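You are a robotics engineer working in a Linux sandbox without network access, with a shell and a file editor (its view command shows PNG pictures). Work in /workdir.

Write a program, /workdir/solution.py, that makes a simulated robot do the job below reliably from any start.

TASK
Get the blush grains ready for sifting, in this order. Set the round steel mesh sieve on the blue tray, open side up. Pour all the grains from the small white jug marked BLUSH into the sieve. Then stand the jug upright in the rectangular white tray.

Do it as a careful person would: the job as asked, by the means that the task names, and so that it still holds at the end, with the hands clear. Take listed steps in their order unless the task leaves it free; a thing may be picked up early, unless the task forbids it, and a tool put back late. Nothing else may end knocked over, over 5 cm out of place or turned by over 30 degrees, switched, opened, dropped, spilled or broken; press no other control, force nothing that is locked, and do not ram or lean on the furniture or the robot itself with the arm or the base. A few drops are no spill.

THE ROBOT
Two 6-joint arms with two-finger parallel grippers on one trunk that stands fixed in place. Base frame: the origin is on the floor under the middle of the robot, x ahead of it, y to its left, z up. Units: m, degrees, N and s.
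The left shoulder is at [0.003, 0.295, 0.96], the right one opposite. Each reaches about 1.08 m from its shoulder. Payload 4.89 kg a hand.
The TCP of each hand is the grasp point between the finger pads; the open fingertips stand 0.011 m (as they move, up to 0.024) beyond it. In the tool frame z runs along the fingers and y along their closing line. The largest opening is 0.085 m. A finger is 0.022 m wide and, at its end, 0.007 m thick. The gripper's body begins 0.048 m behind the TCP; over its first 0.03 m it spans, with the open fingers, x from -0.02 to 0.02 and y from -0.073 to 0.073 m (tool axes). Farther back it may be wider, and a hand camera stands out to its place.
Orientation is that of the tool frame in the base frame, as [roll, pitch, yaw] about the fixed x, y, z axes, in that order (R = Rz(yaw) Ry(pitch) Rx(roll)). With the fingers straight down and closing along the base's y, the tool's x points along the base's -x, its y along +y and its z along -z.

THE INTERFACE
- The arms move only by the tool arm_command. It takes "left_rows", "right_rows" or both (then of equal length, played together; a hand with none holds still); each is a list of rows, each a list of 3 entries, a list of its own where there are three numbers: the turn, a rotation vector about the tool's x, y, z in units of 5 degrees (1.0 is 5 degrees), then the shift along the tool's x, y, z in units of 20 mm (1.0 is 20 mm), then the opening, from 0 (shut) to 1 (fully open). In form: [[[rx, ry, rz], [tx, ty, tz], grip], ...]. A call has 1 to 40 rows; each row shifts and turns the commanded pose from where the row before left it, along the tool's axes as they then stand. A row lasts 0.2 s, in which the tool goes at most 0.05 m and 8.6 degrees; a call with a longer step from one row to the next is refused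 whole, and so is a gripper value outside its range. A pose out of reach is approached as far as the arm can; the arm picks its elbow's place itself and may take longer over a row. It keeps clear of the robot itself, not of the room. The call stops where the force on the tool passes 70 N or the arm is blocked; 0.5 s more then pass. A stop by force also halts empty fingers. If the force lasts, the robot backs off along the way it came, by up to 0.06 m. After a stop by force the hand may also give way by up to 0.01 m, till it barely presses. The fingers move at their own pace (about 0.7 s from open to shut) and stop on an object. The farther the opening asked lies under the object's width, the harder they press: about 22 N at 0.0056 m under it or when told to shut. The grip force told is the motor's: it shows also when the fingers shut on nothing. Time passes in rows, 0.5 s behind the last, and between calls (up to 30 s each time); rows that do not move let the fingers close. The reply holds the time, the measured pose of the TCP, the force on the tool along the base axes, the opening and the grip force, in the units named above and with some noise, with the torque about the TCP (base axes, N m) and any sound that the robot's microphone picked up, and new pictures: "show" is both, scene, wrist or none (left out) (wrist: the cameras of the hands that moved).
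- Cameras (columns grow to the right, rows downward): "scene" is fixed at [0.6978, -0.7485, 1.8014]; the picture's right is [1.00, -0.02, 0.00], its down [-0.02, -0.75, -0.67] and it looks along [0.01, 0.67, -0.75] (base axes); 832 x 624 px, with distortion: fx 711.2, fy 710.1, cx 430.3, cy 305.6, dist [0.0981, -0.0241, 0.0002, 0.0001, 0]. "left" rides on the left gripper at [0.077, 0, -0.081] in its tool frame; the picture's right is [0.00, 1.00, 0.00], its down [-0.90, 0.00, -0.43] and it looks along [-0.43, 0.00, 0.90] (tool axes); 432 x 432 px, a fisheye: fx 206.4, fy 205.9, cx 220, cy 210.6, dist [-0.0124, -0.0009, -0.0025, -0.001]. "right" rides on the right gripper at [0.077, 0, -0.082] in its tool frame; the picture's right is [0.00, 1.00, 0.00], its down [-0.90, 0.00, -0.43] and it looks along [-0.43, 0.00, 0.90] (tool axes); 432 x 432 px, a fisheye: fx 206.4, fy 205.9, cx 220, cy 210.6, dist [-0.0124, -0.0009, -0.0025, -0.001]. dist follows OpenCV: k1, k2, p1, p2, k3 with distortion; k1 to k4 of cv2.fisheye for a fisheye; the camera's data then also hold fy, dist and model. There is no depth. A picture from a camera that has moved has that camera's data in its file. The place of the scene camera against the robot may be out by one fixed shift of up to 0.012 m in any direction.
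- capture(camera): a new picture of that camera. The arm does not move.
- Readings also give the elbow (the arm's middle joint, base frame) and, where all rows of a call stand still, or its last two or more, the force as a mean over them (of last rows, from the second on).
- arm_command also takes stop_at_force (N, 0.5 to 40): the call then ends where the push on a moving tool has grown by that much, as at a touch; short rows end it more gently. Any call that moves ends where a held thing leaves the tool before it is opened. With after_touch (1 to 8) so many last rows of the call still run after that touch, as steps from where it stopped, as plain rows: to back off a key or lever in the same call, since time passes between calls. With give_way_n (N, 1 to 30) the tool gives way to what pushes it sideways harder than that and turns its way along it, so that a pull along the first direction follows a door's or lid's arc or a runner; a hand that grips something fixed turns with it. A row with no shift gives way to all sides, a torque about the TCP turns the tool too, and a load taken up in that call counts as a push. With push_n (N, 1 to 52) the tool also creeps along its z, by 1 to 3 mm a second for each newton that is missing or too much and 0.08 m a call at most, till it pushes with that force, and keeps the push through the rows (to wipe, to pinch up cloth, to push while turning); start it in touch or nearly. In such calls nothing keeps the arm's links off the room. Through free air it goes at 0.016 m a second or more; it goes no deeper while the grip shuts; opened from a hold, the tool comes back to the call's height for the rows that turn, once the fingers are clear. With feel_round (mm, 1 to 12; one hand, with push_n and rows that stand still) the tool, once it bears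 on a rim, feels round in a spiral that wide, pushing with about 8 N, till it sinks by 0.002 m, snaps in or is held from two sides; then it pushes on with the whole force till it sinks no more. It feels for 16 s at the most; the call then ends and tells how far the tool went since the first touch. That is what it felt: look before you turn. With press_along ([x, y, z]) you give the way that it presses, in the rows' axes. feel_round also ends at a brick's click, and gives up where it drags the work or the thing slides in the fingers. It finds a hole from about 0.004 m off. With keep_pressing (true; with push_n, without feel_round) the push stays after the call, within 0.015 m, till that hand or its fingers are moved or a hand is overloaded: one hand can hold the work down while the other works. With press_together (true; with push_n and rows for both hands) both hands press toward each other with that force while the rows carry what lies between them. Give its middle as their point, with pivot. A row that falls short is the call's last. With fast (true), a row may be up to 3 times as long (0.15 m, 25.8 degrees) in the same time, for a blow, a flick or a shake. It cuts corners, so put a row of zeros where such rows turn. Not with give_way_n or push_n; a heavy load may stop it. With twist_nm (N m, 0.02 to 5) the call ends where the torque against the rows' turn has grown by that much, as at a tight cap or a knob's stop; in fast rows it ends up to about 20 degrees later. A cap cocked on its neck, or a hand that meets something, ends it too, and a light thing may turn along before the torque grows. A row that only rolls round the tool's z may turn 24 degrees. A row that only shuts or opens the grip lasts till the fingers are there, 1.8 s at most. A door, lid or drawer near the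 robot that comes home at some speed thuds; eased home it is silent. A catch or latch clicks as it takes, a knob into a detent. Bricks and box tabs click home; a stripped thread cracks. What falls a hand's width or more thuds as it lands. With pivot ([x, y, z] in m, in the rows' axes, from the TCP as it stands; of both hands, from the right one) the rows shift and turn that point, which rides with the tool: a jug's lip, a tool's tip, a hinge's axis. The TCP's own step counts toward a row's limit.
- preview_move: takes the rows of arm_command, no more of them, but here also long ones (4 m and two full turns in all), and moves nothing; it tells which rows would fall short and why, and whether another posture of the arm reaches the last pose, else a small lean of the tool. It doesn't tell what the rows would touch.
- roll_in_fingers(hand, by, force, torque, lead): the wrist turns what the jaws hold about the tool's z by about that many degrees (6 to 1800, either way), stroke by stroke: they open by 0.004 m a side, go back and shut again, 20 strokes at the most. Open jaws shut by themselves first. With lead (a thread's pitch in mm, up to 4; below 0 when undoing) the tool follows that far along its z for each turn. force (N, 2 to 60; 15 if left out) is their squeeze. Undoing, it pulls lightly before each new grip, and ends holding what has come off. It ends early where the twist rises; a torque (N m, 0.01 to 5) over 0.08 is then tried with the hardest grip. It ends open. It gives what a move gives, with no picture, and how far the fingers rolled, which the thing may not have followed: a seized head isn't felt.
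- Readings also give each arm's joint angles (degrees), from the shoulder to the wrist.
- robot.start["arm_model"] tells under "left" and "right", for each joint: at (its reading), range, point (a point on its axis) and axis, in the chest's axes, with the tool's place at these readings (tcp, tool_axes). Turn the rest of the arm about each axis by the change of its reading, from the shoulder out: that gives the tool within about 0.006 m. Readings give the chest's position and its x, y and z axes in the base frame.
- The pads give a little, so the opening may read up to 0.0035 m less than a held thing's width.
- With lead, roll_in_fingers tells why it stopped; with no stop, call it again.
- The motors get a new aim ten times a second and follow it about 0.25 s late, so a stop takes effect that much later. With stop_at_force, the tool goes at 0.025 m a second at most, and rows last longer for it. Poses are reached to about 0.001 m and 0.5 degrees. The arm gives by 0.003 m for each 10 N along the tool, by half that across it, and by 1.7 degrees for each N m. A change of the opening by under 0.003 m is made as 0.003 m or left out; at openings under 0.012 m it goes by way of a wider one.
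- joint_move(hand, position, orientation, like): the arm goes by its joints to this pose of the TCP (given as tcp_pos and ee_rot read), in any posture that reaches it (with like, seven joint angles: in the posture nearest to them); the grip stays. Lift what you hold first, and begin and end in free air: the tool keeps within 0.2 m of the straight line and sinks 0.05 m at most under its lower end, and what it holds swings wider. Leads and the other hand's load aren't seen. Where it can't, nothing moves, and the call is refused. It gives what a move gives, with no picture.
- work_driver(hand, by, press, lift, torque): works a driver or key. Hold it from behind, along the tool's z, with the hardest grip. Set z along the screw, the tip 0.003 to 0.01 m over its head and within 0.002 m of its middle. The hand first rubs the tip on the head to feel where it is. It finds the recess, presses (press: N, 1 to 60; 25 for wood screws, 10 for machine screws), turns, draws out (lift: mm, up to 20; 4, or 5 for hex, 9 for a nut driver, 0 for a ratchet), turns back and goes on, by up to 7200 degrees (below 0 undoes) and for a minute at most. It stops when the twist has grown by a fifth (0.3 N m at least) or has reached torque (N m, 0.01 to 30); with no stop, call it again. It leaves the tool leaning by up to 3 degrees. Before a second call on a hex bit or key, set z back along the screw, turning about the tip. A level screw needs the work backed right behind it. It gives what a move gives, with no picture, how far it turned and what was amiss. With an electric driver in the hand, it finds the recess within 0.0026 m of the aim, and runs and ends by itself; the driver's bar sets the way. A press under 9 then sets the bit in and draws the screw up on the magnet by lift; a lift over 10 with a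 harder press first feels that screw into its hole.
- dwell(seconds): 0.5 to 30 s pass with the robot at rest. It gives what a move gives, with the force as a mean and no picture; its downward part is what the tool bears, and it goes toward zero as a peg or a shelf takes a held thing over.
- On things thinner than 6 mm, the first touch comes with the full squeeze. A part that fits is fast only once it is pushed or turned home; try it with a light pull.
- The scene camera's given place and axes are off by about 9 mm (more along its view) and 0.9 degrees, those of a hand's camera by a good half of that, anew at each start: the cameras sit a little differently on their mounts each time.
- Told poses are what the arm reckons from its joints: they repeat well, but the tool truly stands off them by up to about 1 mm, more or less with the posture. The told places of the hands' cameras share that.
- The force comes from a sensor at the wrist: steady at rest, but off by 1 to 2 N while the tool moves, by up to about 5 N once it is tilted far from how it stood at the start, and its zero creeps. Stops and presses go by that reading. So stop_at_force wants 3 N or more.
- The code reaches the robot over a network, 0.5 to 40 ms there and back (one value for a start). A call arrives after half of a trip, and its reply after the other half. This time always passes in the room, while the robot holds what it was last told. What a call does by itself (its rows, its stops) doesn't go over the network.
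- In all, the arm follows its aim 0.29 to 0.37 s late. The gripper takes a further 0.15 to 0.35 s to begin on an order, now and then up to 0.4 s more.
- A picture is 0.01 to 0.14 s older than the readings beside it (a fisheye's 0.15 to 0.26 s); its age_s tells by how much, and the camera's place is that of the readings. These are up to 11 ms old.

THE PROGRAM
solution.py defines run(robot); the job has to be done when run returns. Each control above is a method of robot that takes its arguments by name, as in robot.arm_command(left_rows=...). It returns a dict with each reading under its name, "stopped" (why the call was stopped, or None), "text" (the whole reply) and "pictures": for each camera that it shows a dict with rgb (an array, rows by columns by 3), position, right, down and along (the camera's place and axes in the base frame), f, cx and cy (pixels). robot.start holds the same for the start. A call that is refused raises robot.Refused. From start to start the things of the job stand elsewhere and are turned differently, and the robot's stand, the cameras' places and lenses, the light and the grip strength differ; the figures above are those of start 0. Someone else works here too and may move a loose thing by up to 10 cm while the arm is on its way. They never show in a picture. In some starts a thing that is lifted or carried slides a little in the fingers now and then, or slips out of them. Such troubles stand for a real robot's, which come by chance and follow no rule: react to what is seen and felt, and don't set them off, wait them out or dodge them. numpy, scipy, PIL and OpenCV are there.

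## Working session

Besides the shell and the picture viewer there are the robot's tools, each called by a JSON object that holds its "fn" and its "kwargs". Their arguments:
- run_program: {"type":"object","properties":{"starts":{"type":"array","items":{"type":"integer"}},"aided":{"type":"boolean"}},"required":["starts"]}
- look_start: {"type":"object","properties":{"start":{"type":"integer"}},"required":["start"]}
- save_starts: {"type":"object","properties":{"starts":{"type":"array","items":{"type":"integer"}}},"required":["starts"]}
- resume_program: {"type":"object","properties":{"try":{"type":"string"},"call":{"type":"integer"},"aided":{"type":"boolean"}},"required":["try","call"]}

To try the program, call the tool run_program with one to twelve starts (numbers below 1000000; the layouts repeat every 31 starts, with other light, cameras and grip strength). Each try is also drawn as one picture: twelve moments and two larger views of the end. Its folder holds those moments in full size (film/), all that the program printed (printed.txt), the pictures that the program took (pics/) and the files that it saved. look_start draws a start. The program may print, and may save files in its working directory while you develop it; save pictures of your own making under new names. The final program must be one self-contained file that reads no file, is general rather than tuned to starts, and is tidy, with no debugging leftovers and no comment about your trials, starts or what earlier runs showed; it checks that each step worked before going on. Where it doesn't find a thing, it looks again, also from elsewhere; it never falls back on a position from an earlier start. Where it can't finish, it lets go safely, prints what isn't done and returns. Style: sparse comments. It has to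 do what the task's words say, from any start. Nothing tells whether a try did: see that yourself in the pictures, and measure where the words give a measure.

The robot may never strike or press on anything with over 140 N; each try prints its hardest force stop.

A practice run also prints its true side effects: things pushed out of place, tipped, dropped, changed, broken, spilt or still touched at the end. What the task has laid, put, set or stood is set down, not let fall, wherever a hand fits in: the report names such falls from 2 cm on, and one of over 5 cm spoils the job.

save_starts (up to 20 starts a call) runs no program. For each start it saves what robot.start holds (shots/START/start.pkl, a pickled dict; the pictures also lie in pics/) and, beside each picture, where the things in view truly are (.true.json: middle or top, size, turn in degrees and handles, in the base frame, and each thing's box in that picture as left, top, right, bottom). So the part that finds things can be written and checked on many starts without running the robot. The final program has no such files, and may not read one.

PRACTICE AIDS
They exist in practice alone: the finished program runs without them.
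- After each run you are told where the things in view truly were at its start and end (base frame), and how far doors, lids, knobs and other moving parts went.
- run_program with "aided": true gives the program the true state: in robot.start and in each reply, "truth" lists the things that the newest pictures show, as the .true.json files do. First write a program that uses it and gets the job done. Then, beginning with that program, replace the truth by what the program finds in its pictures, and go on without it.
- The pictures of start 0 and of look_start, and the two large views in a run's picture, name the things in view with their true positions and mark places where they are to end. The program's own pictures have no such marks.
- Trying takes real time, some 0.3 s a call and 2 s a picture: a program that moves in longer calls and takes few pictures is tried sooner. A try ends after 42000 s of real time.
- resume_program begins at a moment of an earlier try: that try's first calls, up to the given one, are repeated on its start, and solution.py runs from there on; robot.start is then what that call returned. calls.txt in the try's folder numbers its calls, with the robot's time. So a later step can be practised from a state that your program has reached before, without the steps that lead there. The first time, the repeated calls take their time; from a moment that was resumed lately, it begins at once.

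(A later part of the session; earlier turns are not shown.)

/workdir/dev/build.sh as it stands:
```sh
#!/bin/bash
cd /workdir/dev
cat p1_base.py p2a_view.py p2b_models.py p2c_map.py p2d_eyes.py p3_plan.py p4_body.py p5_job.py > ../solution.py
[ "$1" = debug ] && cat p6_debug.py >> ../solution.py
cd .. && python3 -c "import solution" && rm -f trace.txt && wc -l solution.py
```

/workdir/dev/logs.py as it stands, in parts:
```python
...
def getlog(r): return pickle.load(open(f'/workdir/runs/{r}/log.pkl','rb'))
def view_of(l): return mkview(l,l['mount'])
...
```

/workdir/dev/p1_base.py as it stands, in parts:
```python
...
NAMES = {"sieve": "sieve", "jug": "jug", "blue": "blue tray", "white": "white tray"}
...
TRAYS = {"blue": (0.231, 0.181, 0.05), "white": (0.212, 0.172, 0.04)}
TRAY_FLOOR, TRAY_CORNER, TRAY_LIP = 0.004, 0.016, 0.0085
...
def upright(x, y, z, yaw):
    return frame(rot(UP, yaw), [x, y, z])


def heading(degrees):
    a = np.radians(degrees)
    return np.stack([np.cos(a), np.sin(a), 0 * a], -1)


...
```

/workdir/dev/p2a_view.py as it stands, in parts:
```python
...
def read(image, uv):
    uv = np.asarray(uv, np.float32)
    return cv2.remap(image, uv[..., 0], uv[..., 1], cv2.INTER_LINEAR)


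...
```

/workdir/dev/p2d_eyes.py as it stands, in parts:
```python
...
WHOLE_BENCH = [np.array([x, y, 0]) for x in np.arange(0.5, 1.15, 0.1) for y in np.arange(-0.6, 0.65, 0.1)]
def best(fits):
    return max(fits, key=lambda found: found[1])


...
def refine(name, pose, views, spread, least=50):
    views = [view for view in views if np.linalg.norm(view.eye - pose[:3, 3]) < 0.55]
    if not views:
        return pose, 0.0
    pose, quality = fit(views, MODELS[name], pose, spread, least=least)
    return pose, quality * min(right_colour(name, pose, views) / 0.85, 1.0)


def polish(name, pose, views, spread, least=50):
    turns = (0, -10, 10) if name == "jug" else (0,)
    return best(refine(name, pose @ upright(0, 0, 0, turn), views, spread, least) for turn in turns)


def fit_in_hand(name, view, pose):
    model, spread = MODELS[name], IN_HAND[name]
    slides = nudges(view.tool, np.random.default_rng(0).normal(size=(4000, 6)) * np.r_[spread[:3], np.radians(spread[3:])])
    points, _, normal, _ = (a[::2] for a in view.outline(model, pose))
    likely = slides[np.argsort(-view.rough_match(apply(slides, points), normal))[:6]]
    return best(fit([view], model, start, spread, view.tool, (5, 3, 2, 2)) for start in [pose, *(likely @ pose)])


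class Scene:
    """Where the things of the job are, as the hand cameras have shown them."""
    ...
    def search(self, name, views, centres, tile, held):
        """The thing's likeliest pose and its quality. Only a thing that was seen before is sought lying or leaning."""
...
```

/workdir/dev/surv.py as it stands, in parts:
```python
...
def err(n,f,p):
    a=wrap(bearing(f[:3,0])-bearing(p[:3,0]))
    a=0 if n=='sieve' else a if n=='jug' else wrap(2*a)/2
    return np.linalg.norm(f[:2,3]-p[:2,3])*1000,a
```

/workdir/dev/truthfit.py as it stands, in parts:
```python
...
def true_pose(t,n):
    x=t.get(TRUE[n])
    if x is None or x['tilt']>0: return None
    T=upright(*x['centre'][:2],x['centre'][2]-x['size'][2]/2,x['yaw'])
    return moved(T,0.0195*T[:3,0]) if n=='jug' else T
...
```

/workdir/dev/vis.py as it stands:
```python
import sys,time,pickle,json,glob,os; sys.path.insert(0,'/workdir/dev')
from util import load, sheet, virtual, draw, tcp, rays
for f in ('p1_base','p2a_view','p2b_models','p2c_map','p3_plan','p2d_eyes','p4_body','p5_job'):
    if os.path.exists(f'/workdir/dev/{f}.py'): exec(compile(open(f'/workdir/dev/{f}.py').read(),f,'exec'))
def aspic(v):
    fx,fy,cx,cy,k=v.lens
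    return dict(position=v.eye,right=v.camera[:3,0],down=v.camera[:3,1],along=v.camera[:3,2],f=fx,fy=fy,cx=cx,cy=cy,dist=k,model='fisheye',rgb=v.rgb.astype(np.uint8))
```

```bash
cd /workdir; cat dev/p3_plan.py
```

```text
# ---------------------------------------------------------------- free space

def ring_of_balls(radius, z, count, size):
    return np.c_[radius * heading(np.arange(count) * 360.0 / count) + z * UP, np.full(count, size)]


BALLS = {"jug": np.vstack([ring_of_balls(0.024, z, 8, 0.007) for z in (0.007, 0.04, 0.073)]
                          + [[[0.034, 0, 0.076, 0.005], [-0.069, 0, 0.021, 0.008], [-0.05, 0, 0.021, 0.008]]]),
         "sieve": np.vstack([ring_of_balls(0.092, 0.008, 24, 0.008), ring_of_balls(0.05, 0.008, 8, 0.008)])}


def hand_balls(opening):
    half = opening / 2
    finger = np.array([[0, half + 0.003, 0.019 - 0.3 * half, 0.011], [0, half + 0.005, -0.012, 0.013],
                       [0, 0.6 * half + 0.028, -0.035, 0.019], [0, 0.2 * half + 0.045, -0.062, 0.021]])
    body = [[0, 0, -0.07, 0.028], [0, 0, -0.11, 0.044], [0, 0, -0.15, 0.043], [0, 0, -0.195, 0.044],
            [0, 0, -0.24, 0.05], [0, 0, -0.265, 0.046], [-0.047, 0.008, -0.092, 0.021], [-0.047, -0.008, -0.092, 0.021],
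            [-0.047, 0, -0.115, 0.024], [0.085, 0, -0.093, 0.024], [0.055, 0, -0.115, 0.015]]
    return np.vstack([finger, finger * [1, -1, 1, 1], body])


def carried(name, hold):
    """A held thing as balls in the tool frame."""
    return np.c_[apply(np.linalg.inv(hold), BALLS[name][:, :3]), BALLS[name][:, 3]]


def outline_distance(xy, half, corner):
    """Signed distance from a rounded rectangle; with half == corner it is a circle."""
    d = np.abs(xy) - (np.asarray(half) - corner)
    return np.linalg.norm(np.maximum(d, 0), axis=-1) + np.minimum(d.max(-1), 0) - corner


def slab_distance(beside, z, height):
    above = np.maximum(z - height, -z)
    return np.hypot(np.maximum(beside, 0), np.maximum(above, 0)) + np.minimum(np.maximum(beside, above), 0)


def gap_to(name, pose, points):
    local = (points - pose[:3, 3]) @ pose[:3, :3]
    xy, z = local[..., :2], local[..., 2]
    if name == "jug":
        d = np.minimum(outline_distance(xy, JUG_RADIUS, JUG_RADIUS), outline_distance(xy - JUG_MIDDLE[:2], (0.0575, 0.007), 0.007))
        return slab_distance(d, z, JUG_HEIGHT)
    if name == "sieve":
        d = outline_distance(xy, SIEVE_RADIUS, SIEVE_RADIUS)
        return np.minimum(slab_distance(np.abs(d), z, SIEVE_HEIGHT), slab_distance(d, z, 0.005))
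    d = outline_distance(xy, np.array(TRAYS[name][:2]) / 2, TRAY_CORNER)
    return np.minimum(slab_distance(np.abs(d + 0.009) - 0.009, z, TRAYS[name][2]), slab_distance(d, z, TRAY_FLOOR))


class Room:
    """The bench, the things of the job, and whatever part of the bench has not been seen to be bare."""

    def __init__(self, things, bench_map):
        self.things, self.map = things, bench_map

    def aside(self, points):
        """Distance from all that stands on the bench or behind it."""
        x, y, z = np.moveaxis(points, -1, 0)
        clutter = self.map.clutter(points[..., :2]) if self.map else np.full(z.shape, -1.0)
        gaps = [gap_to(name, pose, points) for name, pose in self.things.items()]
        gaps.append(slab_distance(clutter, z - BENCH_HEIGHT, CLUTTER_HEIGHT))
        # a wall, a shelf overhead, and tall apparatus at both ends
        gaps += [1.19 - x, np.maximum(0.9 - x, BENCH_HEIGHT + 0.5 - z), np.maximum(0.8 - x, 0.58 - np.abs(y))]
        return np.min(gaps, 0)

    def gap(self, points):
        return np.minimum(points[..., 2] - BENCH_HEIGHT, self.aside(points))

    def spots(self, near, radius):
        """Bare places on the bench: near and roomy ones first."""
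        steps = np.arange(-15, 16) * 0.025
        grid = np.array([[near[0] + a, near[1] + b, BENCH_HEIGHT] for a in steps for b in steps])
        spare = np.minimum(self.aside(grid + 0.03 * UP), grid[:, 0] - self.map.front) - radius
        cost = np.linalg.norm(grid - near, axis=1) - 3 * np.minimum(spare, 0.04)
        return grid[spare > 0][np.argsort(cost[spare > 0])]


# ---------------------------------------------------------------- planning

def retreat(grasp):
    return line(grasp, backed(grasp, APPROACH), n=4)


def handle_hold(tilt, skew=0.0):
    """The pinch on the jug's handle that puts the camera over the mouth."""
    return frame(tool_axes(skew, tilt, True), HANDLE_GRIP)


def body_holds(jug):
    """Holds across the jug: from above if it stands, leaning over the mouth if it lies."""
    if lean(jug) < 45:
        ways = itertools.product((0, 15), (0, 180, 25, -25, 155, -155), (True, False))
    else:
        ways = itertools.product((50, 60, 40, 70, 80), [bearing(-jug[2, :3])], (True, False))
    return [frame(tool_axes(azimuth, tilt, ahead), 0.048 * UP - 0.007 * np.sin(np.radians(tilt)) * heading(azimuth))
            for tilt, azimuth, ahead in ways]


class Planner:
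    """Finds grasps and free paths for one arm. A hold is the tool's pose in the held thing's frame."""

    def __init__(self, kinematics):
        self.kin = kinematics

    def inward(self, point):
        return heading(bearing((self.kin.shoulder - point).T))

    def gaps(self, path, room, opening, load=None, slack=0.0):
        """At each pose, the gap between the room and the arm with its load; -1 if the path is out of reach.
        The first pose may lie beyond the limits by `slack` (degrees, mm), as a measured one can."""
        q, spare, points = self.kin.solve(path)
        excess = np.c_[self.kin.limits[:, 0] - q, q - self.kin.limits[:, 1], 3 - 1000 * spare].max(1)
        if excess.max() > np.clip(excess[0] + 0.01, 0, slack) or np.abs(np.diff(q, axis=0)).max(initial=0) > 40:
            return np.full(len(path), -1.0)
        elbow, end, w1, w2 = np.moveaxis(points, 1, 0)
        links = [elbow + (end - elbow) * s for s in (0.2, 0.4, 0.55, 0.7, 0.85, 1.0)]
        links += [end + (w1 - end) * s for s in (-0.15, 0.35, 0.7, 1.0)] + [w1 + (w2 - w1) * s for s in (-0.2, 0.5)]
        balls = hand_balls(opening) if load is None else np.vstack([hand_balls(opening), load])
        gaps = [room.gap(np.stack(links, 1)) - 0.05, room.gap(apply(path, balls[:, :3])) - balls[:, 3]]
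        if load is not None:
            gaps.append(apply(path, load[:, :3].mean(0))[..., 0] - room.map.front + 0.02)  # keep it over the bench
        return np.hstack(gaps).min(1)

    def roomy(self, path, room, opening, load=None):
        """Whether a path keeps the margin from the room or, near its ends, as much as these do."""
        gaps = self.gaps(path, room, opening, load, slack=2.5)
        run = np.append(0, np.cumsum(np.linalg.norm(np.diff(path[:, :3, 3], axis=0), axis=1)))
        wanted = np.minimum(gaps[0] + run / 10, gaps[-1] + (run[-1] - run) / 10) - 0.005
        return gaps.min() > (-0.03 if load is None else 0.002) and (gaps > np.minimum(wanted, MARGIN)).all()

    def can_take(self, grasp, tool, room):
        return self.gaps(retreat(tool), room, grasp.opening).min() > grasp.margin

    def can_lift(self, grasp, tool, room):
        path = line(tool, moved(tool, grasp.lift * UP))
        return self.can_take(grasp, tool, room) and self.gaps(path, room, grasp.widest).min() > 0

    def travel(self, A, B, room, opening):
        """A free path for the empty hand, by as few stops as will do."""
        def ways_out(T):
            raised = moved(T, max(BENCH_HEIGHT + 0.2 - T[2, 3], 0.03) * UP)
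            return [[], [raised], [backed(T, 0.08)], [moved(raised, [-0.1, -0.3 * T[1, 3], 0])]]

        middles = [[]] + [[frame(tool_axes(0), self.kin.shoulder * [1, y, 1] + [0.45, 0, 0.22])] for y in (1.0, 0.3)]
        for stops in sorted((sum(way, []) for way in itertools.product(ways_out(A), middles, ways_out(B))), key=len):
            q, spare, _ = self.kin.solve(np.array([A, *stops, B]))
            if spare.min() > 0:
                path = self.kin.poses(np.vstack([q[:1]] + [np.linspace(a, b, 25)[1:] for a, b in zip(q, q[1:])]))
                if self.roomy(path, room, opening):
                    return path
        return None

    def viewpoint(self, start, point, room):
        """A tool pose from which the camera sees a place on the bench from near by."""
        for distance, tilt, turn, ahead in itertools.product((0.26, 0.34), (0, 20, 40), (0, -30, 30), (False, True)):
            R = tool_axes(bearing(-self.inward(point)) + turn, tilt, ahead)
            goal = frame(R, point - R @ (CAMERA_PLACE + [0, 0, distance]))
            if self.gaps(goal[None], room, FULL_OPENING)[0] > MARGIN and self.travel(start, goal, room, FULL_OPENING) is not None:
                return goal
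        return None

    def swing(self, A, B, room, opening, load, pivot, window):
        """A free path between tool poses that turns the load about the vertical, and tilts it within the window."""
        s = np.linspace(0, 1, 41)
        w = np.interp(s, window, (0, 1))
        short = wrap(bearing(B[:3, 1]) - bearing(A[:3, 1]))
        rest = Rotation.from_matrix(A[:3, :3].T @ rot(UP, -short) @ B[:3, :3]).as_rotvec()
        a, b = apply(A, pivot)[0], apply(B, pivot)[0]
        straight = a + np.c_[s, s, w] * (b - a)
        bulge = self.inward(straight) * np.sin(np.pi * s)[:, None]
        for turn in (short, short - np.copysign(360, short)):
            R = rot(UP, s * turn) @ A[:3, :3] @ Rotation.from_rotvec(w[:, None] * rest).as_matrix()
            for bow in (0.0, 0.05, 0.1, 0.17, 0.25):
                path = frame(R, straight + bow * bulge - R @ pivot)
                if self.roomy(path, room, opening, load):
                    return path
        return None

    def route(self, grasp, start, hold, room, stands):
        """A path that brings a lifted thing to where it can be lowered onto one of the stands, and that stand."""
        load = carried(grasp.thing, hold)

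        def raised(tool, height):
            lowest = (apply(tool, load[:, :3])[:, 2] - load[:, 3]).min()
            return moved(tool, max(BENCH_HEIGHT + height - lowest, 0) * UP)

        lifts = {height: line(start, raised(start, height)) for height in (0.04, 0.08, 0.125, 0.145)}
        lifts = {height: up for height, up in lifts.items() if self.gaps(up, room, grasp.widest, slack=2.5).min() > 0}
        for stand in (stand for stand in stands if self.can_take(grasp, stand @ hold, room)):
            over = moved(stand @ hold, HOVER * UP)
            for (height, up), short in itertools.product(lifts.items(), (0.0, 0.03, 0.06)):
                down = line(moved(raised(over, height), short * self.inward(over[:3, 3])), over)
                if self.gaps(down, room, grasp.widest, load).min() < 0.004:
                    continue
                for window in ((0.0, 0.5), (0.3, 1.0)):
                    path = self.swing(up[-1], down[0], room, grasp.widest, load, load[:, :3].mean(0), window)
                    if path is not None:
                        return np.vstack([up, path]), stand
        return None

    def first_hold(self, grasp, pose, holds, room, stands):
        """The first of the holds with which a thing can be taken and brought to one of the stands."""
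        for hold in holds:
            lifted = moved(pose @ hold, grasp.lift * UP)
            if self.can_lift(grasp, pose @ hold, room) and self.route(grasp, lifted, hold, room, stands):
                return hold
        return None

    def wall_holds(self, sieve, goal):
        """Pinches of the sieve's wall, the easiest first."""
        toward, found = bearing(self.inward(sieve[:3, 3]) @ sieve[:3, :3]), []
        for around, tilt, ahead in itertools.product(range(-180, 180, 15), (0, 15, -15), (False, True)):
            spot = (SIEVE_RADIUS - SIEVE_WALL / 2) * heading(toward + around) + (SIEVE_HEIGHT - 0.011) * UP
            hold = frame(tool_axes(toward + around + 90, tilt, ahead), spot)
            q, spare, _ = self.kin.solve(np.array([sieve, goal]) @ hold)
            effort = abs(around) / 90 + abs(tilt) / 10 + np.abs(q[:, 5]).max() / 200 + max(0.06 - spare.min(), 0) * 30
            found.append((effort, hold))
        return by_cost(found)

    def tips(self, hold, room, facing, firsts, last):
        """Yields (angles, tool path) for tipping the jug with its lip low over the sieve, the gentlest first."""
        sieve, load = room.things["sieve"][:3, 3], carried("jug", hold)
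        ways = itertools.product(facing + np.arange(-180, 180, 10), firsts, (0.0, 0.02, 0.04), (0.015, 0.03))
        for azimuth, first, short, rise in sorted(ways, key=lambda w: abs(w[0] - facing) / 60 + w[1] / 30 + w[2] / 0.016 + w[3] / 0.008):
            angles = np.append(np.arange(first, last, 5.0), last)
            R = rot(UP, azimuth) @ rot([0, 1, 0], angles)
            spot = sieve + short * self.inward(sieve) - 0.012 * heading(azimuth) + (SIEVE_HEIGHT + rise) * UP
            sag = (JUG_HEIGHT + 0.008) * np.maximum(np.cos(np.radians(angles)), 0.0)
            path = frame(R, spot + sag[:, None] * UP - R @ LIP) @ hold
            if self.gaps(path, room, HANDLE.widest, load).min() > 0.009:
                yield angles, path

    def pour(self, start, hold, room, firsts=FIRST_TIPS, last=POUR_ANGLES[0]):
        """(path to the sieve, tipping angles, tipping path), or None."""
        unhold = np.linalg.inv(hold)
        facing = bearing((start @ unhold)[:3, 1]) - 90
        for angles, tip in itertools.islice(self.tips(hold, room, facing, firsts, last), 60):
            path = self.swing(start, tip[0], room, HANDLE.widest, carried("jug", hold), apply(unhold, LIP)[0], (0.5, 1.0))
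            if path is not None:
                return path, angles, tip
        return None

    def tray_stands(self, hold, room):
        """Poses of the jug in the white tray that the arm can reach, the roomiest first."""
        tray, load, found = room.things["white"][:3, 3], carried("jug", hold), []
        inward = self.inward(tray)
        for turn, short in itertools.product(range(-60, 61, 5), (0.0, 0.01, 0.02, 0.03, 0.04)):
            jug = upright(*(tray + TRAY_FLOOR * UP + short * inward), bearing(-inward) + turn) @ frame(np.eye(3), -JUG_MIDDLE)
            down = line(moved(jug, 0.05 * UP), moved(jug, 0.016 * UP), n=2) @ hold
            gap = min(self.gaps(down, room, HANDLE.widest, load).min(), self.gaps(retreat(jug @ hold), room, HANDLE.opening).min())
            if gap > HANDLE.margin:
                spare = self.kin.solve(down)[1].min()
                found.append((short / 8 + abs(turn) * 1e-5 - min(gap, 0.015) - min(spare, 0.02) / 2, jug))
        return by_cost(found)[:12]

    def handle_tilts(self, room, full):
        """Tilts of the hand on the handle with which the job can go on; first those with which it can be ended."""
        ending = [tilt for tilt in HANDLE_TILTS if self.tray_stands(handle_hold(tilt), room)]
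        if not full:
            return ending
        return [tilt for tilt in ending + [tilt for tilt in HANDLE_TILTS if tilt not in ending]
                if any(self.tips(handle_hold(tilt), room, 0, FIRST_TIPS[-1:], POUR_ANGLES[0]))]

    def handle_grip(self, jug, room, tilts=HANDLE_TILTS):
        """A hold on the jug's handle; None if the jug doesn't stand or the handle is turned away."""
        holds = [handle_hold(tilt, skew) for tilt in tilts for skew in (0, 8, -8, 14, -14) if lean(jug) < 10]
        return next((hold for hold in holds if self.can_lift(HANDLE, jug @ hold, room)), None)

    def bench_stands(self, name, pose, room):
        """Poses on the bare bench near a thing's present one; the jug's with the handle toward this arm."""
        if name == "sieve":
            return [upright(*spot, bearing(pose[:3, 0])) for spot in room.spots(pose[:3, 3], SIEVE_RADIUS + 0.015)[:15]]
        poses = (upright(*spot, bearing(-self.inward(spot)) + turn)
                 for spot in room.spots(pose[:3, 3], 0.06)[:120:2] for turn in (0, 25, -25, 50, -50))
        handy = (jug for jug in poses if self.can_lift(HANDLE, jug @ handle_hold(HANDLE_TILTS[0]), room))
        return list(itertools.islice(handy, 20))
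```

```bash
cd /workdir; cat dev/p4_body.py dev/p5_job.py dev/p6_debug.py dev/logs.py dev/digest.py
```

```text
# ---------------------------------------------------------------- motion

class Arm:
    """Moves one arm along paths of tool poses, and takes its camera's pictures."""

    def __init__(self, robot, side):
        self.robot, self.side, self.state = robot, side, robot.start
        self.kin = Kinematics(robot.start, side)
        self.aim = FULL_OPENING
        self.mount = (np.eye(4), 0.0)

    @property
    def pose(self):
        R = Rotation.from_euler("xyz", self.state[self.side + "_ee_rot"], degrees=True).as_matrix()
        return frame(R, self.state[self.side + "_tcp_pos"])

    @property
    def opening(self):
        return self.state[self.side + "_opening"]

    def command(self, steps, **options):
        """Plays steps, each a motion of the tool in its own frame. Gives the reason for a stop, or None."""
        turns = Rotation.from_matrix(steps[:, :3, :3]).as_rotvec(degrees=True) / 5
        grip = float(np.clip(self.aim / FULL_OPENING, 0, 1))
        rows = [[turn.tolist(), (shift / 0.02).tolist(), grip] for turn, shift in zip(turns, steps[:, :3, 3])]
        try:
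            self.state = self.robot.arm_command(**{self.side + "_rows": rows}, **options)
        except self.robot.Refused as refusal:
            raise Trouble(f"a move was refused: {refusal}")
        return self.state["stopped"]

    def set_opening(self, opening):
        self.aim = opening
        self.command(np.array([np.eye(4)] * 2))

    def wait(self, seconds):
        self.state = self.robot.dwell(seconds=seconds)

    def follow(self, path, step=0.035, turn=6.0, touch=None):
        """Plays a path with gentle starts and stops. With `touch` (N), tells whether a touch ended it."""
        path = np.vstack([self.pose[None], path])
        legs = np.linalg.inv(path[:-1]) @ path[1:]
        cost = np.max([np.linalg.norm(legs[:, :3, 3], axis=1) / step,
                       np.degrees(Rotation.from_matrix(legs[:, :3, :3]).magnitude()) / turn,
                       np.abs(np.diff(self.kin.solve(path)[0], axis=0)).max(1) / 9.0], 0)
        clock = np.append(0, np.cumsum(cost + 1e-6))
        calls = int(np.ceil(clock[-1] / 36))
        share = clock[-1] / calls
        count = int(np.ceil(share)) + 2
        speed = np.minimum(np.minimum(np.arange(count) + 1, count - np.arange(count)), 3.0)
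        while speed.max() * share / speed.sum() > 1.2:
            speed = np.insert(speed, len(speed) // 2, speed.max())
        for k in range(calls):
            marks = sample(path, np.interp(share * (k + np.cumsum(speed) / speed.sum()), clock, np.arange(len(path))))
            steps = np.linalg.inv(np.vstack([self.pose[None], marks[:-1]])) @ marks
            stopped = self.command(steps, **({"stop_at_force": touch} if touch else {}))
            if stopped and touch:
                return True
            if stopped:
                raise Trouble(f"the {self.side} arm {stopped}")
            distance, angle = apart(self.pose, marks[-1])
            if distance > 0.01 or angle > 4:
                raise Trouble(f"the {self.side} arm fell short by {distance:.3f} m and {angle:.0f} degrees")
        return False

    def go(self, pose, **options):
        return self.follow(line(self.pose, pose), **options)

    def look(self):
        picture = self.robot.capture(camera=self.side)["pictures"][self.side]
        if self.mount[1] < 0.85 and self.opening > FULL_OPENING - 0.001:
            self.mount = best([self.mount, find_mount(View(picture, self.pose, self.opening))])
        return View(picture, self.pose, self.opening, self.mount[0])


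def need(plan, trouble):
    if plan is None:
        raise Trouble(trouble)
    return plan


class Hand(Arm):
    """An arm that takes things, pours and sets things down, looking before each step."""

    def __init__(self, robot, side, scene):
        super().__init__(robot, side)
        self.scene, self.plan = scene, Planner(self.kin)
        self.grasp = self.hold = None

    @property
    def holding(self):
        return self.grasp is not None and self.opening > EMPTY_OPENING

    def room(self):
        return self.scene.room(self.grasp.thing)

    def travel(self, goal, opening=FULL_OPENING):
        distance, angle = apart(self.pose, goal)
        if distance > 0.002 or angle > 1 or opening != self.aim:
            path = self.plan.travel(self.pose, goal, self.scene.room(), max(opening, self.opening))
            self.aim = opening
            self.follow(need(path, f"the {self.side} arm finds no free way"))

    def park(self):
        self.travel(frame(tool_axes(0), self.kin.shoulder + self.kin.mirror * [0.33, -0.1, 0.25]))

    def withdraw(self):
        """Backs the hand away from what is between its fingers."""
        for goal in (backed(self.pose, APPROACH), moved(self.pose, APPROACH * UP)):
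            rises = goal[2, 3] > self.pose[2, 3] + 0.005
            if rises and self.plan.gaps(line(self.pose, goal), self.scene.room(), self.opening, slack=2.5).min() > -0.03:
                self.go(goal, step=0.02)
                return

    def survey(self, shift):
        """Pictures from three places over this arm's side of the bench."""
        views, outward = [], -self.kin.mirror[1]
        for x, y, tilt in LOOKOUTS:
            R = tool_axes(-1.5 * outward * tilt, tilt, tilt > 0)
            self.travel(frame(R, np.array([x, outward * y, BENCH_HEIGHT + 0.34]) + shift - R @ CAMERA_PLACE))
            views.append(self.look())
        return views

    def look_at(self, name):
        """Finds a thing anew from near its last place, and gives the picture."""
        point = self.scene.things[name][:3, 3] + 0.04 * UP
        self.travel(need(self.plan.viewpoint(self.pose, point, self.scene.room()), f"the {NAMES[name]} is out of sight"))
        view = self.look()
        self.scene.track(name, view)
        return view

    def measure(self, *others):
        """Checks that the thing is still held; measures how it sits in the fingers, and where the others are."""
        name, view = self.grasp.thing, self.look()
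        if not self.holding:
            raise Trouble(f"the {NAMES[name]} has slipped out")
        pose, quality = fit_in_hand(name, view, self.pose @ np.linalg.inv(self.hold))
        if quality > FOUND[name]:
            self.hold = np.linalg.inv(pose) @ self.pose
        self.scene.things[name] = self.pose @ np.linalg.inv(self.hold)
        for other in others:
            self.scene.track(other, view, held=[name])
        return view

    def take(self, grasp, choose):
        """Grips and lifts a thing; `choose` gives a hold for the place where it is now."""
        name, things = grasp.thing, self.scene.things
        for _ in range(5):
            hold, expected = need(choose(), f"the {NAMES[name]} can't be taken as it is"), things[name]
            self.travel(backed(expected @ hold, APPROACH), grasp.opening)
            self.scene.track(name, self.look())
            distance, angle = apart(expected, things[name])
            if distance < 0.008 and angle < 7:
                break
        else:
            raise Trouble(f"the {NAMES[name]} isn't where it was")
        self.go(backed(things[name] @ hold, APPROACH - 0.01))
        if self.go(things[name] @ hold, touch=6):
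            raise Trouble(f"the fingers met something on their way to the {NAMES[name]}")
        self.set_opening(0.0)
        if not grasp.narrowest < self.opening < grasp.widest:
            self.set_opening(grasp.opening)
            raise Trouble(f"the fingers missed the {NAMES[name]}")
        self.grasp, self.hold = grasp, hold
        self.measure()
        self.go(moved(self.pose, grasp.lift * UP), step=0.015)
        self.measure()

    def set_down(self, stands, *base):
        """Carries the held thing to one of `stands()`, which go with the thing `base` if given, and lets it go."""
        name, things = self.grasp.thing, self.scene.things
        for _ in range(4):
            route = self.plan.route(self.grasp, self.pose, self.hold, self.room(), stands())
            path, stand = need(route, f"no way is free to set the {NAMES[name]} down")
            self.follow(path, 0.022, 4.5)
            expected = [things[other][:3, 3] for other in base]
            self.measure(*base)
            shift = sum((things[other][:3, 3] - was for other, was in zip(base, expected)), np.zeros(3))
            if np.linalg.norm(shift) < 0.01 and self.lower(moved(stand, shift) @ self.hold):
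                self.release()
                return self.scene.track(name, self.look())
        raise Trouble(f"the {NAMES[name]} doesn't come to rest in its place")

    def lower(self, goal):
        """Lowers the held thing till it touches. Tells whether it rests at the goal; if not, it is lifted again."""
        start, over = self.pose, moved(goal, HOVER * UP)
        gaps = self.plan.gaps(line(start, over), self.room(), self.grasp.widest, carried(self.grasp.thing, self.hold), 2.5)
        if gaps.min() < 0.002:
            return False
        touched = self.go(over, step=0.015, touch=8) or self.go(moved(goal, -0.012 * UP), step=0.004, touch=4)
        if not self.holding:
            raise Trouble(f"the {NAMES[self.grasp.thing]} has slipped out")
        if touched and self.pose[2, 3] < goal[2, 3] + 0.012:
            return True
        self.follow(line(self.pose, moved(self.pose, max(over[2, 3] - self.pose[2, 3], 0) * UP), start), 0.015)
        self.measure()
        return False

    def release(self):
        self.wait(0.5)
        self.scene.things[self.grasp.thing] = self.pose @ np.linalg.inv(self.hold)
        self.set_opening(self.grasp.opening)
        self.grasp = None
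        self.withdraw()

    def pour(self):
        """Tips the held jug over the sieve, farther each time while grains are left. Tells whether it is empty."""
        path, angles, tip = need(self.plan.pour(self.pose, self.hold, self.room()), "the jug doesn't get to the sieve")
        ready = max(angles[0], 60)
        self.follow(np.vstack([path, tip[angles <= ready]]), 0.02, 4)
        self.measure("sieve")
        for last in POUR_ANGLES:
            if not self.scene.sieve_rests():
                raise Trouble("the sieve no longer rests on the blue tray")
            plan = self.plan.pour(self.pose, self.hold, self.room(), (ready,), last)
            path, _, tip = need(plan, "the jug can't be tipped far enough")
            self.follow(path, 0.015, 3)
            self.follow(tip, 0.01, 2)
            self.wait(2.0)
            self.follow(tip[::-1], 0.02, 4)
            if not self.scene.grains_in("jug", self.measure()):
                return True
        return False

    def let_go(self):
        """Sets down on the bench what the hand still holds, and takes the hand clear."""
        if self.holding:
            name = self.grasp.thing
            try:
                self.measure()
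                self.set_down(lambda: self.plan.bench_stands(name, self.scene.things[name], self.room()))
            except Trouble:
                if self.holding:
                    self.go(moved(self.pose, (BENCH_HEIGHT - self.pose[2, 3]) * UP), touch=5)
                    self.release()
        if self.grasp:
            x, y = (self.pose @ np.linalg.inv(self.hold))[:2, 3]
            self.scene.things[self.grasp.thing], self.grasp = upright(x, y, BENCH_HEIGHT, 0), None
        for _ in range(3):
            if self.pose[2, 3] < BENCH_HEIGHT + 0.17:
                self.withdraw()


# ---------------------------------------------------------------- the job

class Job:
    """Does the first step that is still open; after any trouble it looks over the whole bench again."""

    def __init__(self, robot):
        self.scene = Scene()
        self.hands = [Hand(robot, side, self.scene) for side in SIDES]
        self.misses = self.pours = 0
        self.emptied = self.inspected = self.grains_seen = False

    def next_step(self):
        if self.scene.map is None:
            return self.survey
        if not self.scene.sieve_seated():
            return self.seat_sieve
        if self.must_pour() or not self.scene.jug_stands_in_tray():
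            return self.serve_jug
        return None if self.inspected else self.inspect

    def must_pour(self):
        return not self.emptied and self.pours < 2

    def nearest(self, name):
        return sorted(self.hands, key=lambda hand: np.linalg.norm(hand.kin.shoulder - self.scene.things[name][:3, 3]))

    def alone(self, hand):
        """Parks the other hand, so that this one has the bench to itself."""
        for other in self.hands:
            if other is not hand:
                other.park()
        self.inspected = False
        return hand

    def survey(self):
        """Finds all the things; one that isn't seen is looked for from near by, and next time from other places."""
        shift = 0.04 * (heading(180.0 + 100 * self.misses) - UP) if self.misses else np.zeros(3)
        self.misses += 1
        views = [view for hand in self.hands for view in self.alone(hand).survey(shift)]
        for name in NAMES:
            try:
                self.scene.locate(name, views)
            except Trouble:
                if name not in self.scene.things:
                    raise
                self.alone(self.nearest(name)[0]).look_at(name)
        self.scene.map, self.misses = BenchMap(views, self.scene.things), 0

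    def move(self, grasp, hold_for, stands, *base):
        able = (hand for hand in self.nearest(grasp.thing) if hold_for(hand) is not None)
        hand = self.alone(need(next(able, None), f"neither hand can move the {NAMES[grasp.thing]}"))
        hand.take(grasp, lambda: hold_for(hand))
        hand.set_down(stands, *base)

    def seat_sieve(self):
        scene = self.scene

        def hold_for(hand):
            sieve, seats = scene.things["sieve"], scene.seats()
            return hand.plan.first_hold(WALL, sieve, hand.plan.wall_holds(sieve, seats[0]), scene.room("sieve"), seats)

        self.move(WALL, hold_for, scene.seats, "blue")

    def turn_jug(self, taker):
        """Stands the jug on the bench so that the hand `taker` gets at its handle."""
        scene = self.scene

        def stands():
            return taker.plan.bench_stands("jug", scene.things["jug"], scene.room("jug"))

        def hold_for(hand):
            jug = scene.things["jug"]
            return hand.plan.first_hold(BODY, jug, body_holds(jug), scene.room("jug"), stands())

        self.move(BODY, hold_for, stands)

    def serve_jug(self):
        scene = self.scene
        ways = ((hand, hand.plan.handle_tilts(scene.room("jug"), self.must_pour())) for hand in self.nearest("white"))
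        hand, tilts = need(next((way for way in ways if way[1]), None), "neither hand reaches the jug's next place")

        def choose():
            return hand.plan.handle_grip(scene.things["jug"], scene.room("jug"), tilts)

        if choose() is None:
            return self.turn_jug(hand)
        self.alone(hand).take(HANDLE, choose)
        if self.must_pour():
            self.emptied = hand.pour()
            self.pours += 1
        hand.set_down(lambda: hand.plan.tray_stands(hand.hold, hand.room()), "white")

    def inspect(self):
        hand = self.alone(self.nearest("jug")[0])
        view = hand.look_at("sieve")
        self.scene.track("blue", view)
        self.grains_seen = self.scene.grains_in("sieve", view)
        hand.park()
        self.inspected = True

    def recover(self, park=False):
        for hand in self.hands:
            try:
                hand.let_go()
                if park:
                    hand.park()
            except Trouble as trouble:
                print(f"While letting go: {trouble}")
        self.scene.map = None

    def not_done(self):
        if len(self.scene.things) < len(NAMES):
            return [f"the {NAMES[name]} wasn't found" for name in NAMES if name not in self.scene.things]
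        checks = {"the sieve isn't on the blue tray": self.scene.sieve_seated(),
                  "the jug isn't poured out": self.emptied,
                  "no grains were seen in the sieve": self.grains_seen,
                  "the jug doesn't stand in the white tray": self.scene.jug_stands_in_tray()}
        return [text for text, holds in checks.items() if not holds]


def run(robot):
    job = Job(robot)
    for _ in range(ROUNDS):
        step = job.next_step()
        if step is None:
            break
        try:
            step()
        except Trouble as trouble:
            print(f"Trouble: {trouble}")
            job.recover()
    else:
        job.recover(park=True)
    open_points = job.not_done()
    print("Not done: " + "; ".join(open_points) if open_points else "Done.")


import pickle, traceback, time as _time
_f = open("trace.txt", "w"); _log = []; _T = {}; _now = [0.0]
_TRUE = {'sieve': 'test sieve', 'jug': 'blush jug', 'blue': 'catch tray', 'white': 'tray'}
def _note(*a): print(f"[{_now[0]:.0f}]", *a, file=_f, flush=True)
def _err(n, P):
    t = _T.get(_TRUE[n])
    if P is None: return ""
    s = f"at {P[:3, 3].round(3).tolist()} lean {lean(P):.0f}"
    if t is None: return s
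    c = apply(P, {"sieve": [0, 0, .025], "jug": [-.0195, 0, .04], "blue": [0, 0, .025], "white": [0, 0, .02]}[n])[0]
    e = (c - t["centre"]) * 1000
    a = wrap(bearing(P[:3, 0]) - t["yaw"]); a = 0 if n == "sieve" else a if n == "jug" else wrap(2 * a) / 2
    return s + f" | err {e.round(0).tolist()} yaw {a:.0f} truelean {t['tilt']}" + (" BAD" if np.abs(e).max() > 9 else "")
def _wrap(owner, name, after=None, before=None):
    old = owner[name] if isinstance(owner, dict) else getattr(owner, name)
    def new(*a, **k):
        if before: before(*a, **k)
        r = old(*a, **k)
        if after: after(r, *a, **k)
        return r
    owner.__setitem__(name, new) if isinstance(owner, dict) else setattr(owner, name, new)
class _Spy:
    def __init__(s, r): s.r = r; s.start = r.start; s.Refused = r.Refused
    def __getattr__(s, n):
        def f(**k):
            r = getattr(s.r, n)(**k); _now[0] = r.get("t", _now[0])
            _T.update({t["name"]: t for t in r.get("truth") or []})
            if r.get("stopped"): _note("STOP", r["stopped"][:90])
            if n == "capture": s.pic = r["pictures"][k["camera"]]
            return r
        return f
def _looked(v, a):
    _log.append(dict(side=a.side, tag="", pic=a.robot.pic, state={k: x for k, x in a.state.items() if k not in ("pictures", "text", "truth")}, truth=dict(_T), mount=a.mount[0],
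                     things=dict(a.scene.things), hold=a.hold, grasp=a.grasp and tuple(a.grasp)))
_wrap(Arm, "look", _looked)
_wrap(Scene, "search", lambda r, s, n, views, *a: _note(f"  #{len(_log) - 1} search {n} x{len(views)} q {r[1]:.2f}", _err(n, r[0])))
_wrap(globals(), "fit_in_hand", lambda r, n, v, P: _note(f"  #{len(_log) - 1} in hand {n} q {r[1]:.2f} moved {np.round(apart(P, r[0]), 3).tolist()}", _err(n, r[0])))
_wrap(View, "grains", lambda r, *a: _note(f"  grains {r:.3f}"))
for _n in ("take", "set_down", "pour", "let_go", "release"):
    _wrap(Hand, _n, before=lambda h, *a, _n=_n: _note(_n, h.side, a[0].thing + str(a[0].lift) if _n == "take" else "", "open", h.opening))
_wrap(Hand, "lower", lambda r, h, goal: _note("  lowered", r, ((h.pose[:3, 3] - goal[:3, 3]) * 1000).round(0).tolist(), "F", h.state[h.side + "_force"]))
_wrap(Job, "survey", before=lambda j: _note("SURVEY", f"cpu {_time.process_time():.0f}"))
_wrap(Trouble, "__init__", before=lambda t, m: _note("TROUBLE", m[:110]))
_run = run
def run(robot):
    try: _run(_Spy(robot))
    except Exception: _note(traceback.format_exc()); print("CRASH", traceback.format_exc()[-300:])
    _note("END", f"cpu {_time.process_time():.0f}")
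    pickle.dump(_log, open("log.pkl", "wb"))
exec(open('/workdir/dev/surv.py').read())
def getlog(r): return pickle.load(open(f'/workdir/runs/{r}/log.pkl','rb'))
def view_of(l): return mkview(l,l['mount'])
def shown(l,items=(),scale=1.0,label=''):
    v=view_of(l); im=np.ascontiguousarray(v.rgb[:,:,::-1].astype(np.uint8))
    for n,P,col,*vv in items:
        w=vv[0] if vv else v
        pts=w.outline(MODELS[n],P)[0]
        if len(pts): draw(im,aspic(v),pts,col)
    cv2.putText(im,label,(4,16),0,0.5,(0,255,255),1)
    return cv2.resize(im,None,fx=scale,fy=scale,interpolation=cv2.INTER_CUBIC) if scale!=1 else im
import sys,glob,re,collections
Q=collections.defaultdict(list)
for f in sorted(glob.glob(f'/workdir/runs/{sys.argv[1]}/trace.txt')):
    out=[]
    for l in open(f):
        l=l.rstrip(); m=re.search(r'(search|in hand) (\w+) (x\d+ )?q ([\d.]+)',l); flag=False
        if m:
            q=float(m[4]); Q[m[1]+' '+m[2]+' '+(m[3] or '')].append(q); flag=q<0.42 or 'BAD' in l
            mv=re.search(r'moved \[([\d.]+), ([\d.]+)\]',l)
            if mv and float(mv[2])>9: flag=True
        if flag or re.search('TROUBLE|lowered False|take|END|Trace|Error',l) or ('STOP' in l and 'changed by as much' not in l): out.append(l[:165])
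    print('==',f.split('/')[3]); print('\n'.join(out))
for k,v in sorted(Q.items()): print(k,len(v),min(v),sorted(v)[len(v)//2])
```

```bash
cd /workdir; python3 - <<'E'
import re
p='dev/p2d_eyes.py'; s=open(p).read()
old=s[s.index("def polish("):s.index("def fit_in_hand")]
new='''def polish(name, pose, views, spread, least=50):
    """Refines from several starts, since a jug fits nearly as well turned, and a tray shifted by its lip."""
    starts = [(0, 0, 0, 0)]
    if name == "jug":
        starts += [(0, 0, 0, turn) for turn in (-10, 10)]
    elif name in TRAYS:
        starts += [(*(TRAY_LIP * heading(way)), 0) for way in range(0, 360, 45)]
    return best(refine(name, pose @ upright(*start), views, spread, least) for start in starts)


'''
open(p,'w').write(s.replace(old,new))
E
dev/build.sh debug; cat dev/surv.py; cat runs/012_start29/trace.txt | cut -c1-170
```

```text
1391 solution.py
__name__='x'
exec(open('/workdir/dev/truthfit.py').read())
Mf=pickle.load(open('/workdir/tmp/mountsf.pkl','rb'))
def surveys():
    for r in sorted(glob.glob('/workdir/runs/009*/log.pkl')+glob.glob('/workdir/runs/010*/log.pkl')):
        s=int(r.split('start')[1].split('/')[0]); log=pickle.load(open(r,'rb'))
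        yield s,[mkview(l,Mf[s,l['side']]) for l in log],log[-1]['truth']
def err(n,f,p):
    a=wrap(bearing(f[:3,0])-bearing(p[:3,0]))
    a=0 if n=='sieve' else a if n=='jug' else wrap(2*a)/2
    return np.linalg.norm(f[:2,3]-p[:2,3])*1000,a
[0] SURVEY cpu 0
[36]   #5 search sieve x6 q 0.61 at [0.643, -0.194, 0.88] lean 0 | err [0.0, 1.0, -0.0] yaw 0 truelean 0
[36]   #5 search jug x6 q 0.50 at [0.601, 0.287, 0.88] lean 0 | err [1.0, 2.0, -0.0] yaw -0 truelean 0
[36]   #5 search blue x6 q 0.53 at [0.932, -0.023, 0.88] lean 0 | err [7.0, -4.0, -0.0] yaw -1 truelean 0
[36]   #5 search white x6 q 0.70 at [0.966, 0.254, 0.88] lean 0 | err [1.0, 1.0, -0.0] yaw 0 truelean 0
[52] take right sieve0.08 open 0.0851
[57]   #6 search sieve x1 q 0.59 at [0.697, -0.205, 0.88] lean 0 | err [-0.0, -0.0, 0.0] yaw 0 truelean 0
[58]   #7 search sieve x1 q 0.63 at [0.697, -0.206, 0.88] lean 0 | err [0.0, -1.0, 0.0] yaw 0 truelean 0
[65]   #8 in hand sieve q 0.47 moved [0.015, 5.375] at [0.706, -0.216, 0.878] lean 0 | err [2.0, 0.0, -3.0] yaw 0 truelean 0
[67]   #9 in hand sieve q 0.58 moved [0.003, 0.877] at [0.706, -0.218, 0.961] lean 1 | err [4.0, -1.0, 0.0] yaw 0 truelean 1
[67] set_down right  open 0.0033
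[71]   #10 in hand sieve q 0.69 moved [0.003, 2.599] at [0.929, -0.023, 0.956] lean 1 | err [-0.0, -1.0, -0.0] yaw 0 truelean 1
[71]   #10 search blue x1 q 0.59 at [0.933, -0.024, 0.88] lean 0 | err [8.0, -5.0, -0.0] yaw -0 truelean 0
[75] STOP stopped in row 10 (right hand): the force on the tool changed by as much as was asked; the
[75]   lowered True [-1.0, -0.0, 1.0] F [0.6, 1.4, -2.1]
[75] release right  open 0.0033
[80]   #11 search sieve x1 q 0.73 at [0.933, -0.023, 0.93] lean 0 | err [1.0, -0.0, 0.0] yaw 0 truelean 0
[86] take left jug0.125 open 0.0851
[91]   #12 search jug x1 q 0.67 at [0.601, 0.287, 0.88] lean 0 | err [1.0, 1.0, 0.0] yaw 0 truelean 0
[97]   #13 in hand jug q 0.72 moved [0.0, 0.515] at [0.6, 0.287, 0.88] lean 0 | err [1.0, 1.0, -0.0] yaw 1 truelean 0
[100]   #14 in hand jug q 0.72 moved [0.0, 0.051] at [0.601, 0.286, 1.005] lean 0 | err [0.0, 2.0, -0.0] yaw 1 truelean 0
[100] pour left  open 0.0116
[107]   #15 in hand jug q 0.75 moved [0.001, 0.622] at [0.964, -0.078, 1.033] lean 75 | err [0.0, 1.0, -0.0] yaw -0 truelean 75
[107]   #15 search sieve x1 q 0.80 at [0.933, -0.022, 0.93] lean 0 | err [1.0, 1.0, 0.0] yaw 0 truelean 0
[121]   #16 in hand jug q 0.74 moved [0.001, 0.331] at [0.964, -0.078, 1.034] lean 75 | err [1.0, 1.0, 1.0] yaw 1 truelean 75
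[121]   grains 0.000
[121] set_down left  open 0.0116
[133]   #17 in hand jug q 0.64 moved [0.002, 1.168] at [0.983, 0.243, 0.959] lean 2 | err [1.0, -0.0, 0.0] yaw -1 truelean 0
[133]   #17 search white x1 q 0.82 at [0.966, 0.253, 0.88] lean 0 | err [1.0, 0.0, -0.0] yaw 0 truelean 0
[139] STOP stopped in row 10 (left hand): the force on the tool changed by as much as was asked; the 
[139]   lowered True [0.0, 1.0, 0.0] F [2.2, 0.4, 0.5]
[139] release left  open 0.0116
[143]   #18 search jug x1 q 0.53 at [0.984, 0.244, 0.884] lean 0 | err [2.0, 1.0, 0.0] yaw 1 truelean 0
[149]   #19 search sieve x1 q 0.82 at [0.933, -0.024, 0.93] lean 0 | err [1.0, -1.0, 0.0] yaw 0 truelean 0
[149]   #19 search blue x1 q 0.60 at [0.933, -0.024, 0.88] lean 0 | err [8.0, -5.0, -0.0] yaw -0 truelean 0
[149]   grains 0.045
[155] END cpu 21
```

```bash
cd /workdir; cat dev/truthfit.py | head -30; cat > tmp/t1.py <<'E'
exec(open('/workdir/dev/logs.py').read())
import time
for r in sorted(glob.glob('/workdir/runs/01[12]_start*')):
    log=getlog(r.split('/')[-1])
    views=[view_of(l) for l in log[:6]]
    sc=Scene(); t0=time.time(); out=[]
    for n in NAMES:
        P,q=sc.search(n,views,WHOLE_BENCH,0.1,()); sc.things[n]=P
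        out.append(f"{n} q{q:.2f} e{err(n,P,true_pose(log[5]['truth'],n))[0]:.1f}" )
    print(r.split('/')[-1],out,round(time.time()-t0,1))
E
grep -n "def true_pose" -A8 dev/truthfit.py
```

```text
exec(open('/workdir/dev/vis.py').read())
TRUE={'sieve':'test sieve','jug':'blush jug','blue':'catch tray','white':'tray'}
def true_pose(t,n):
    x=t.get(TRUE[n])
    if x is None or x['tilt']>0: return None
    T=upright(*x['centre'][:2],x['centre'][2]-x['size'][2]/2,x['yaw'])
    return moved(T,0.0195*T[:3,0]) if n=='jug' else T
def mkview(l,mount=np.eye(4)):
    return View(l['pic'],tcp(l['state'],l['side']),l['state'][l['side']+'_opening'],mount)
def fit_mount(items,reaches=(12,8,5,3,2,2,2)):
    """items: (view, model, pose). common mount"""
    base={id(v):v.camera.copy() for v,_,_ in items}
    scale=np.r_[[.006]*3,[np.radians(.5)]*3]; ch=np.zeros(6); M=np.eye(4)
    for reach in reaches:
        A,b,tr=[],[],[]
        for v,m,p in items:
            v.camera=base[id(v)]@M; v.eye=v.camera[:3,3]
            pts,uv,n,c=v.outline(m,p)
            if len(pts)<8: continue
            r=reach*min(1.5,max(0.5,0.2/np.linalg.norm(pts.mean(0)-v.eye))) if reach>3 else reach
            o,q=v.nearest_edges(uv,n,c,r)
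            sl=np.stack([((v.project(pts+1e-4*e)-uv)*n).sum(1)/1e-4 for e in np.eye(3)],1)
            R=base[id(v)][:3,:3]
            A.append(-np.c_[sl@R,np.cross(pts-v.eye,sl)@R]*scale); b.append(o); tr.append(q**2/2)
        A,b,tr=np.vstack(A),np.concatenate(b),np.concatenate(tr); st=np.zeros(6)
        for w_ in (1,.6,.35,.25):
            w=tr/(1+((b-A@st)/max(w_*reach,.8))**2)**2
            st=np.linalg.solve((A.T*w)@A+np.eye(6),(A.T*w)@b-ch)
        ch+=st; M=frame(Rotation.from_rotvec(ch[3:]*scale[3:]).as_matrix(),ch[:3]*scale[:3])
    for v,m,p in items: v.camera=base[id(v)]@M; v.eye=v.camera[:3,3]
3:def true_pose(t,n):
4-    x=t.get(TRUE[n])
5-    if x is None or x['tilt']>0: return None
6-    T=upright(*x['centre'][:2],x['centre'][2]-x['size'][2]/2,x['yaw'])
7-    return moved(T,0.0195*T[:3,0]) if n=='jug' else T
8-def mkview(l,mount=np.eye(4)):
9-    return View(l['pic'],tcp(l['state'],l['side']),l['state'][l['side']+'_opening'],mount)
10-def fit_mount(items,reaches=(12,8,5,3,2,2,2)):
11-    """items: (view, model, pose). common mount"""
```

```bash
cd /workdir; cat dev/vis.py; timeout 550 python3 tmp/t1.py
```

```text
import sys,time,pickle,json,glob,os; sys.path.insert(0,'/workdir/dev')
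from util import load, sheet, virtual, draw, tcp, rays
for f in ('p1_base','p2a_view','p2b_models','p2c_map','p3_plan','p2d_eyes','p4_body','p5_job'):
    if os.path.exists(f'/workdir/dev/{f}.py'): exec(compile(open(f'/workdir/dev/{f}.py').read(),f,'exec'))
def aspic(v):
    fx,fy,cx,cy,k=v.lens
    return dict(position=v.eye,right=v.camera[:3,0],down=v.camera[:3,1],along=v.camera[:3,2],f=fx,fy=fy,cx=cx,cy=cy,dist=k,model='fisheye',rgb=v.rgb.astype(np.uint8))
011_start1 ['sieve q0.53 e0.5', 'jug q0.44 e2.3', 'blue q0.60 e0.3', 'white q0.59 e1.8'] 12.2
011_start10 ['sieve q0.62 e1.8', 'jug q0.56 e2.1', 'blue q0.67 e2.4', 'white q0.64 e0.6'] 8.8
011_start2 ['sieve q0.57 e1.9', 'jug q0.52 e3.9', 'blue q0.55 e2.3', 'white q0.53 e1.9'] 11.6
012_start15 ['sieve q0.63 e0.4', 'jug q0.57 e1.7', 'blue q0.59 e1.0', 'white q0.68 e1.6'] 9.1
012_start17 ['sieve q0.58 e0.6', 'jug q0.49 e3.5', 'blue q0.68 e1.7', 'white q0.61 e1.2'] 11.4
012_start29 ['sieve q0.61 e0.7', 'jug q0.50 e2.3', 'blue q0.65 e1.5', 'white q0.71 e2.2'] 11.0
012_start5 ['sieve q0.60 e0.5', 'jug q0.61 e3.1', 'blue q0.65 e0.8', 'white q0.59 e2.0'] 7.9
012_start6 ['sieve q0.54 e2.6', 'jug q0.48 e3.4', 'blue q0.69 e1.6', 'white q0.62 e1.6'] 10.6
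012_start7 ['sieve q0.58 e0.7', 'jug q0.53 e0.6', 'blue q0.69 e0.2', 'white q0.72 e0.8'] 10.5
```

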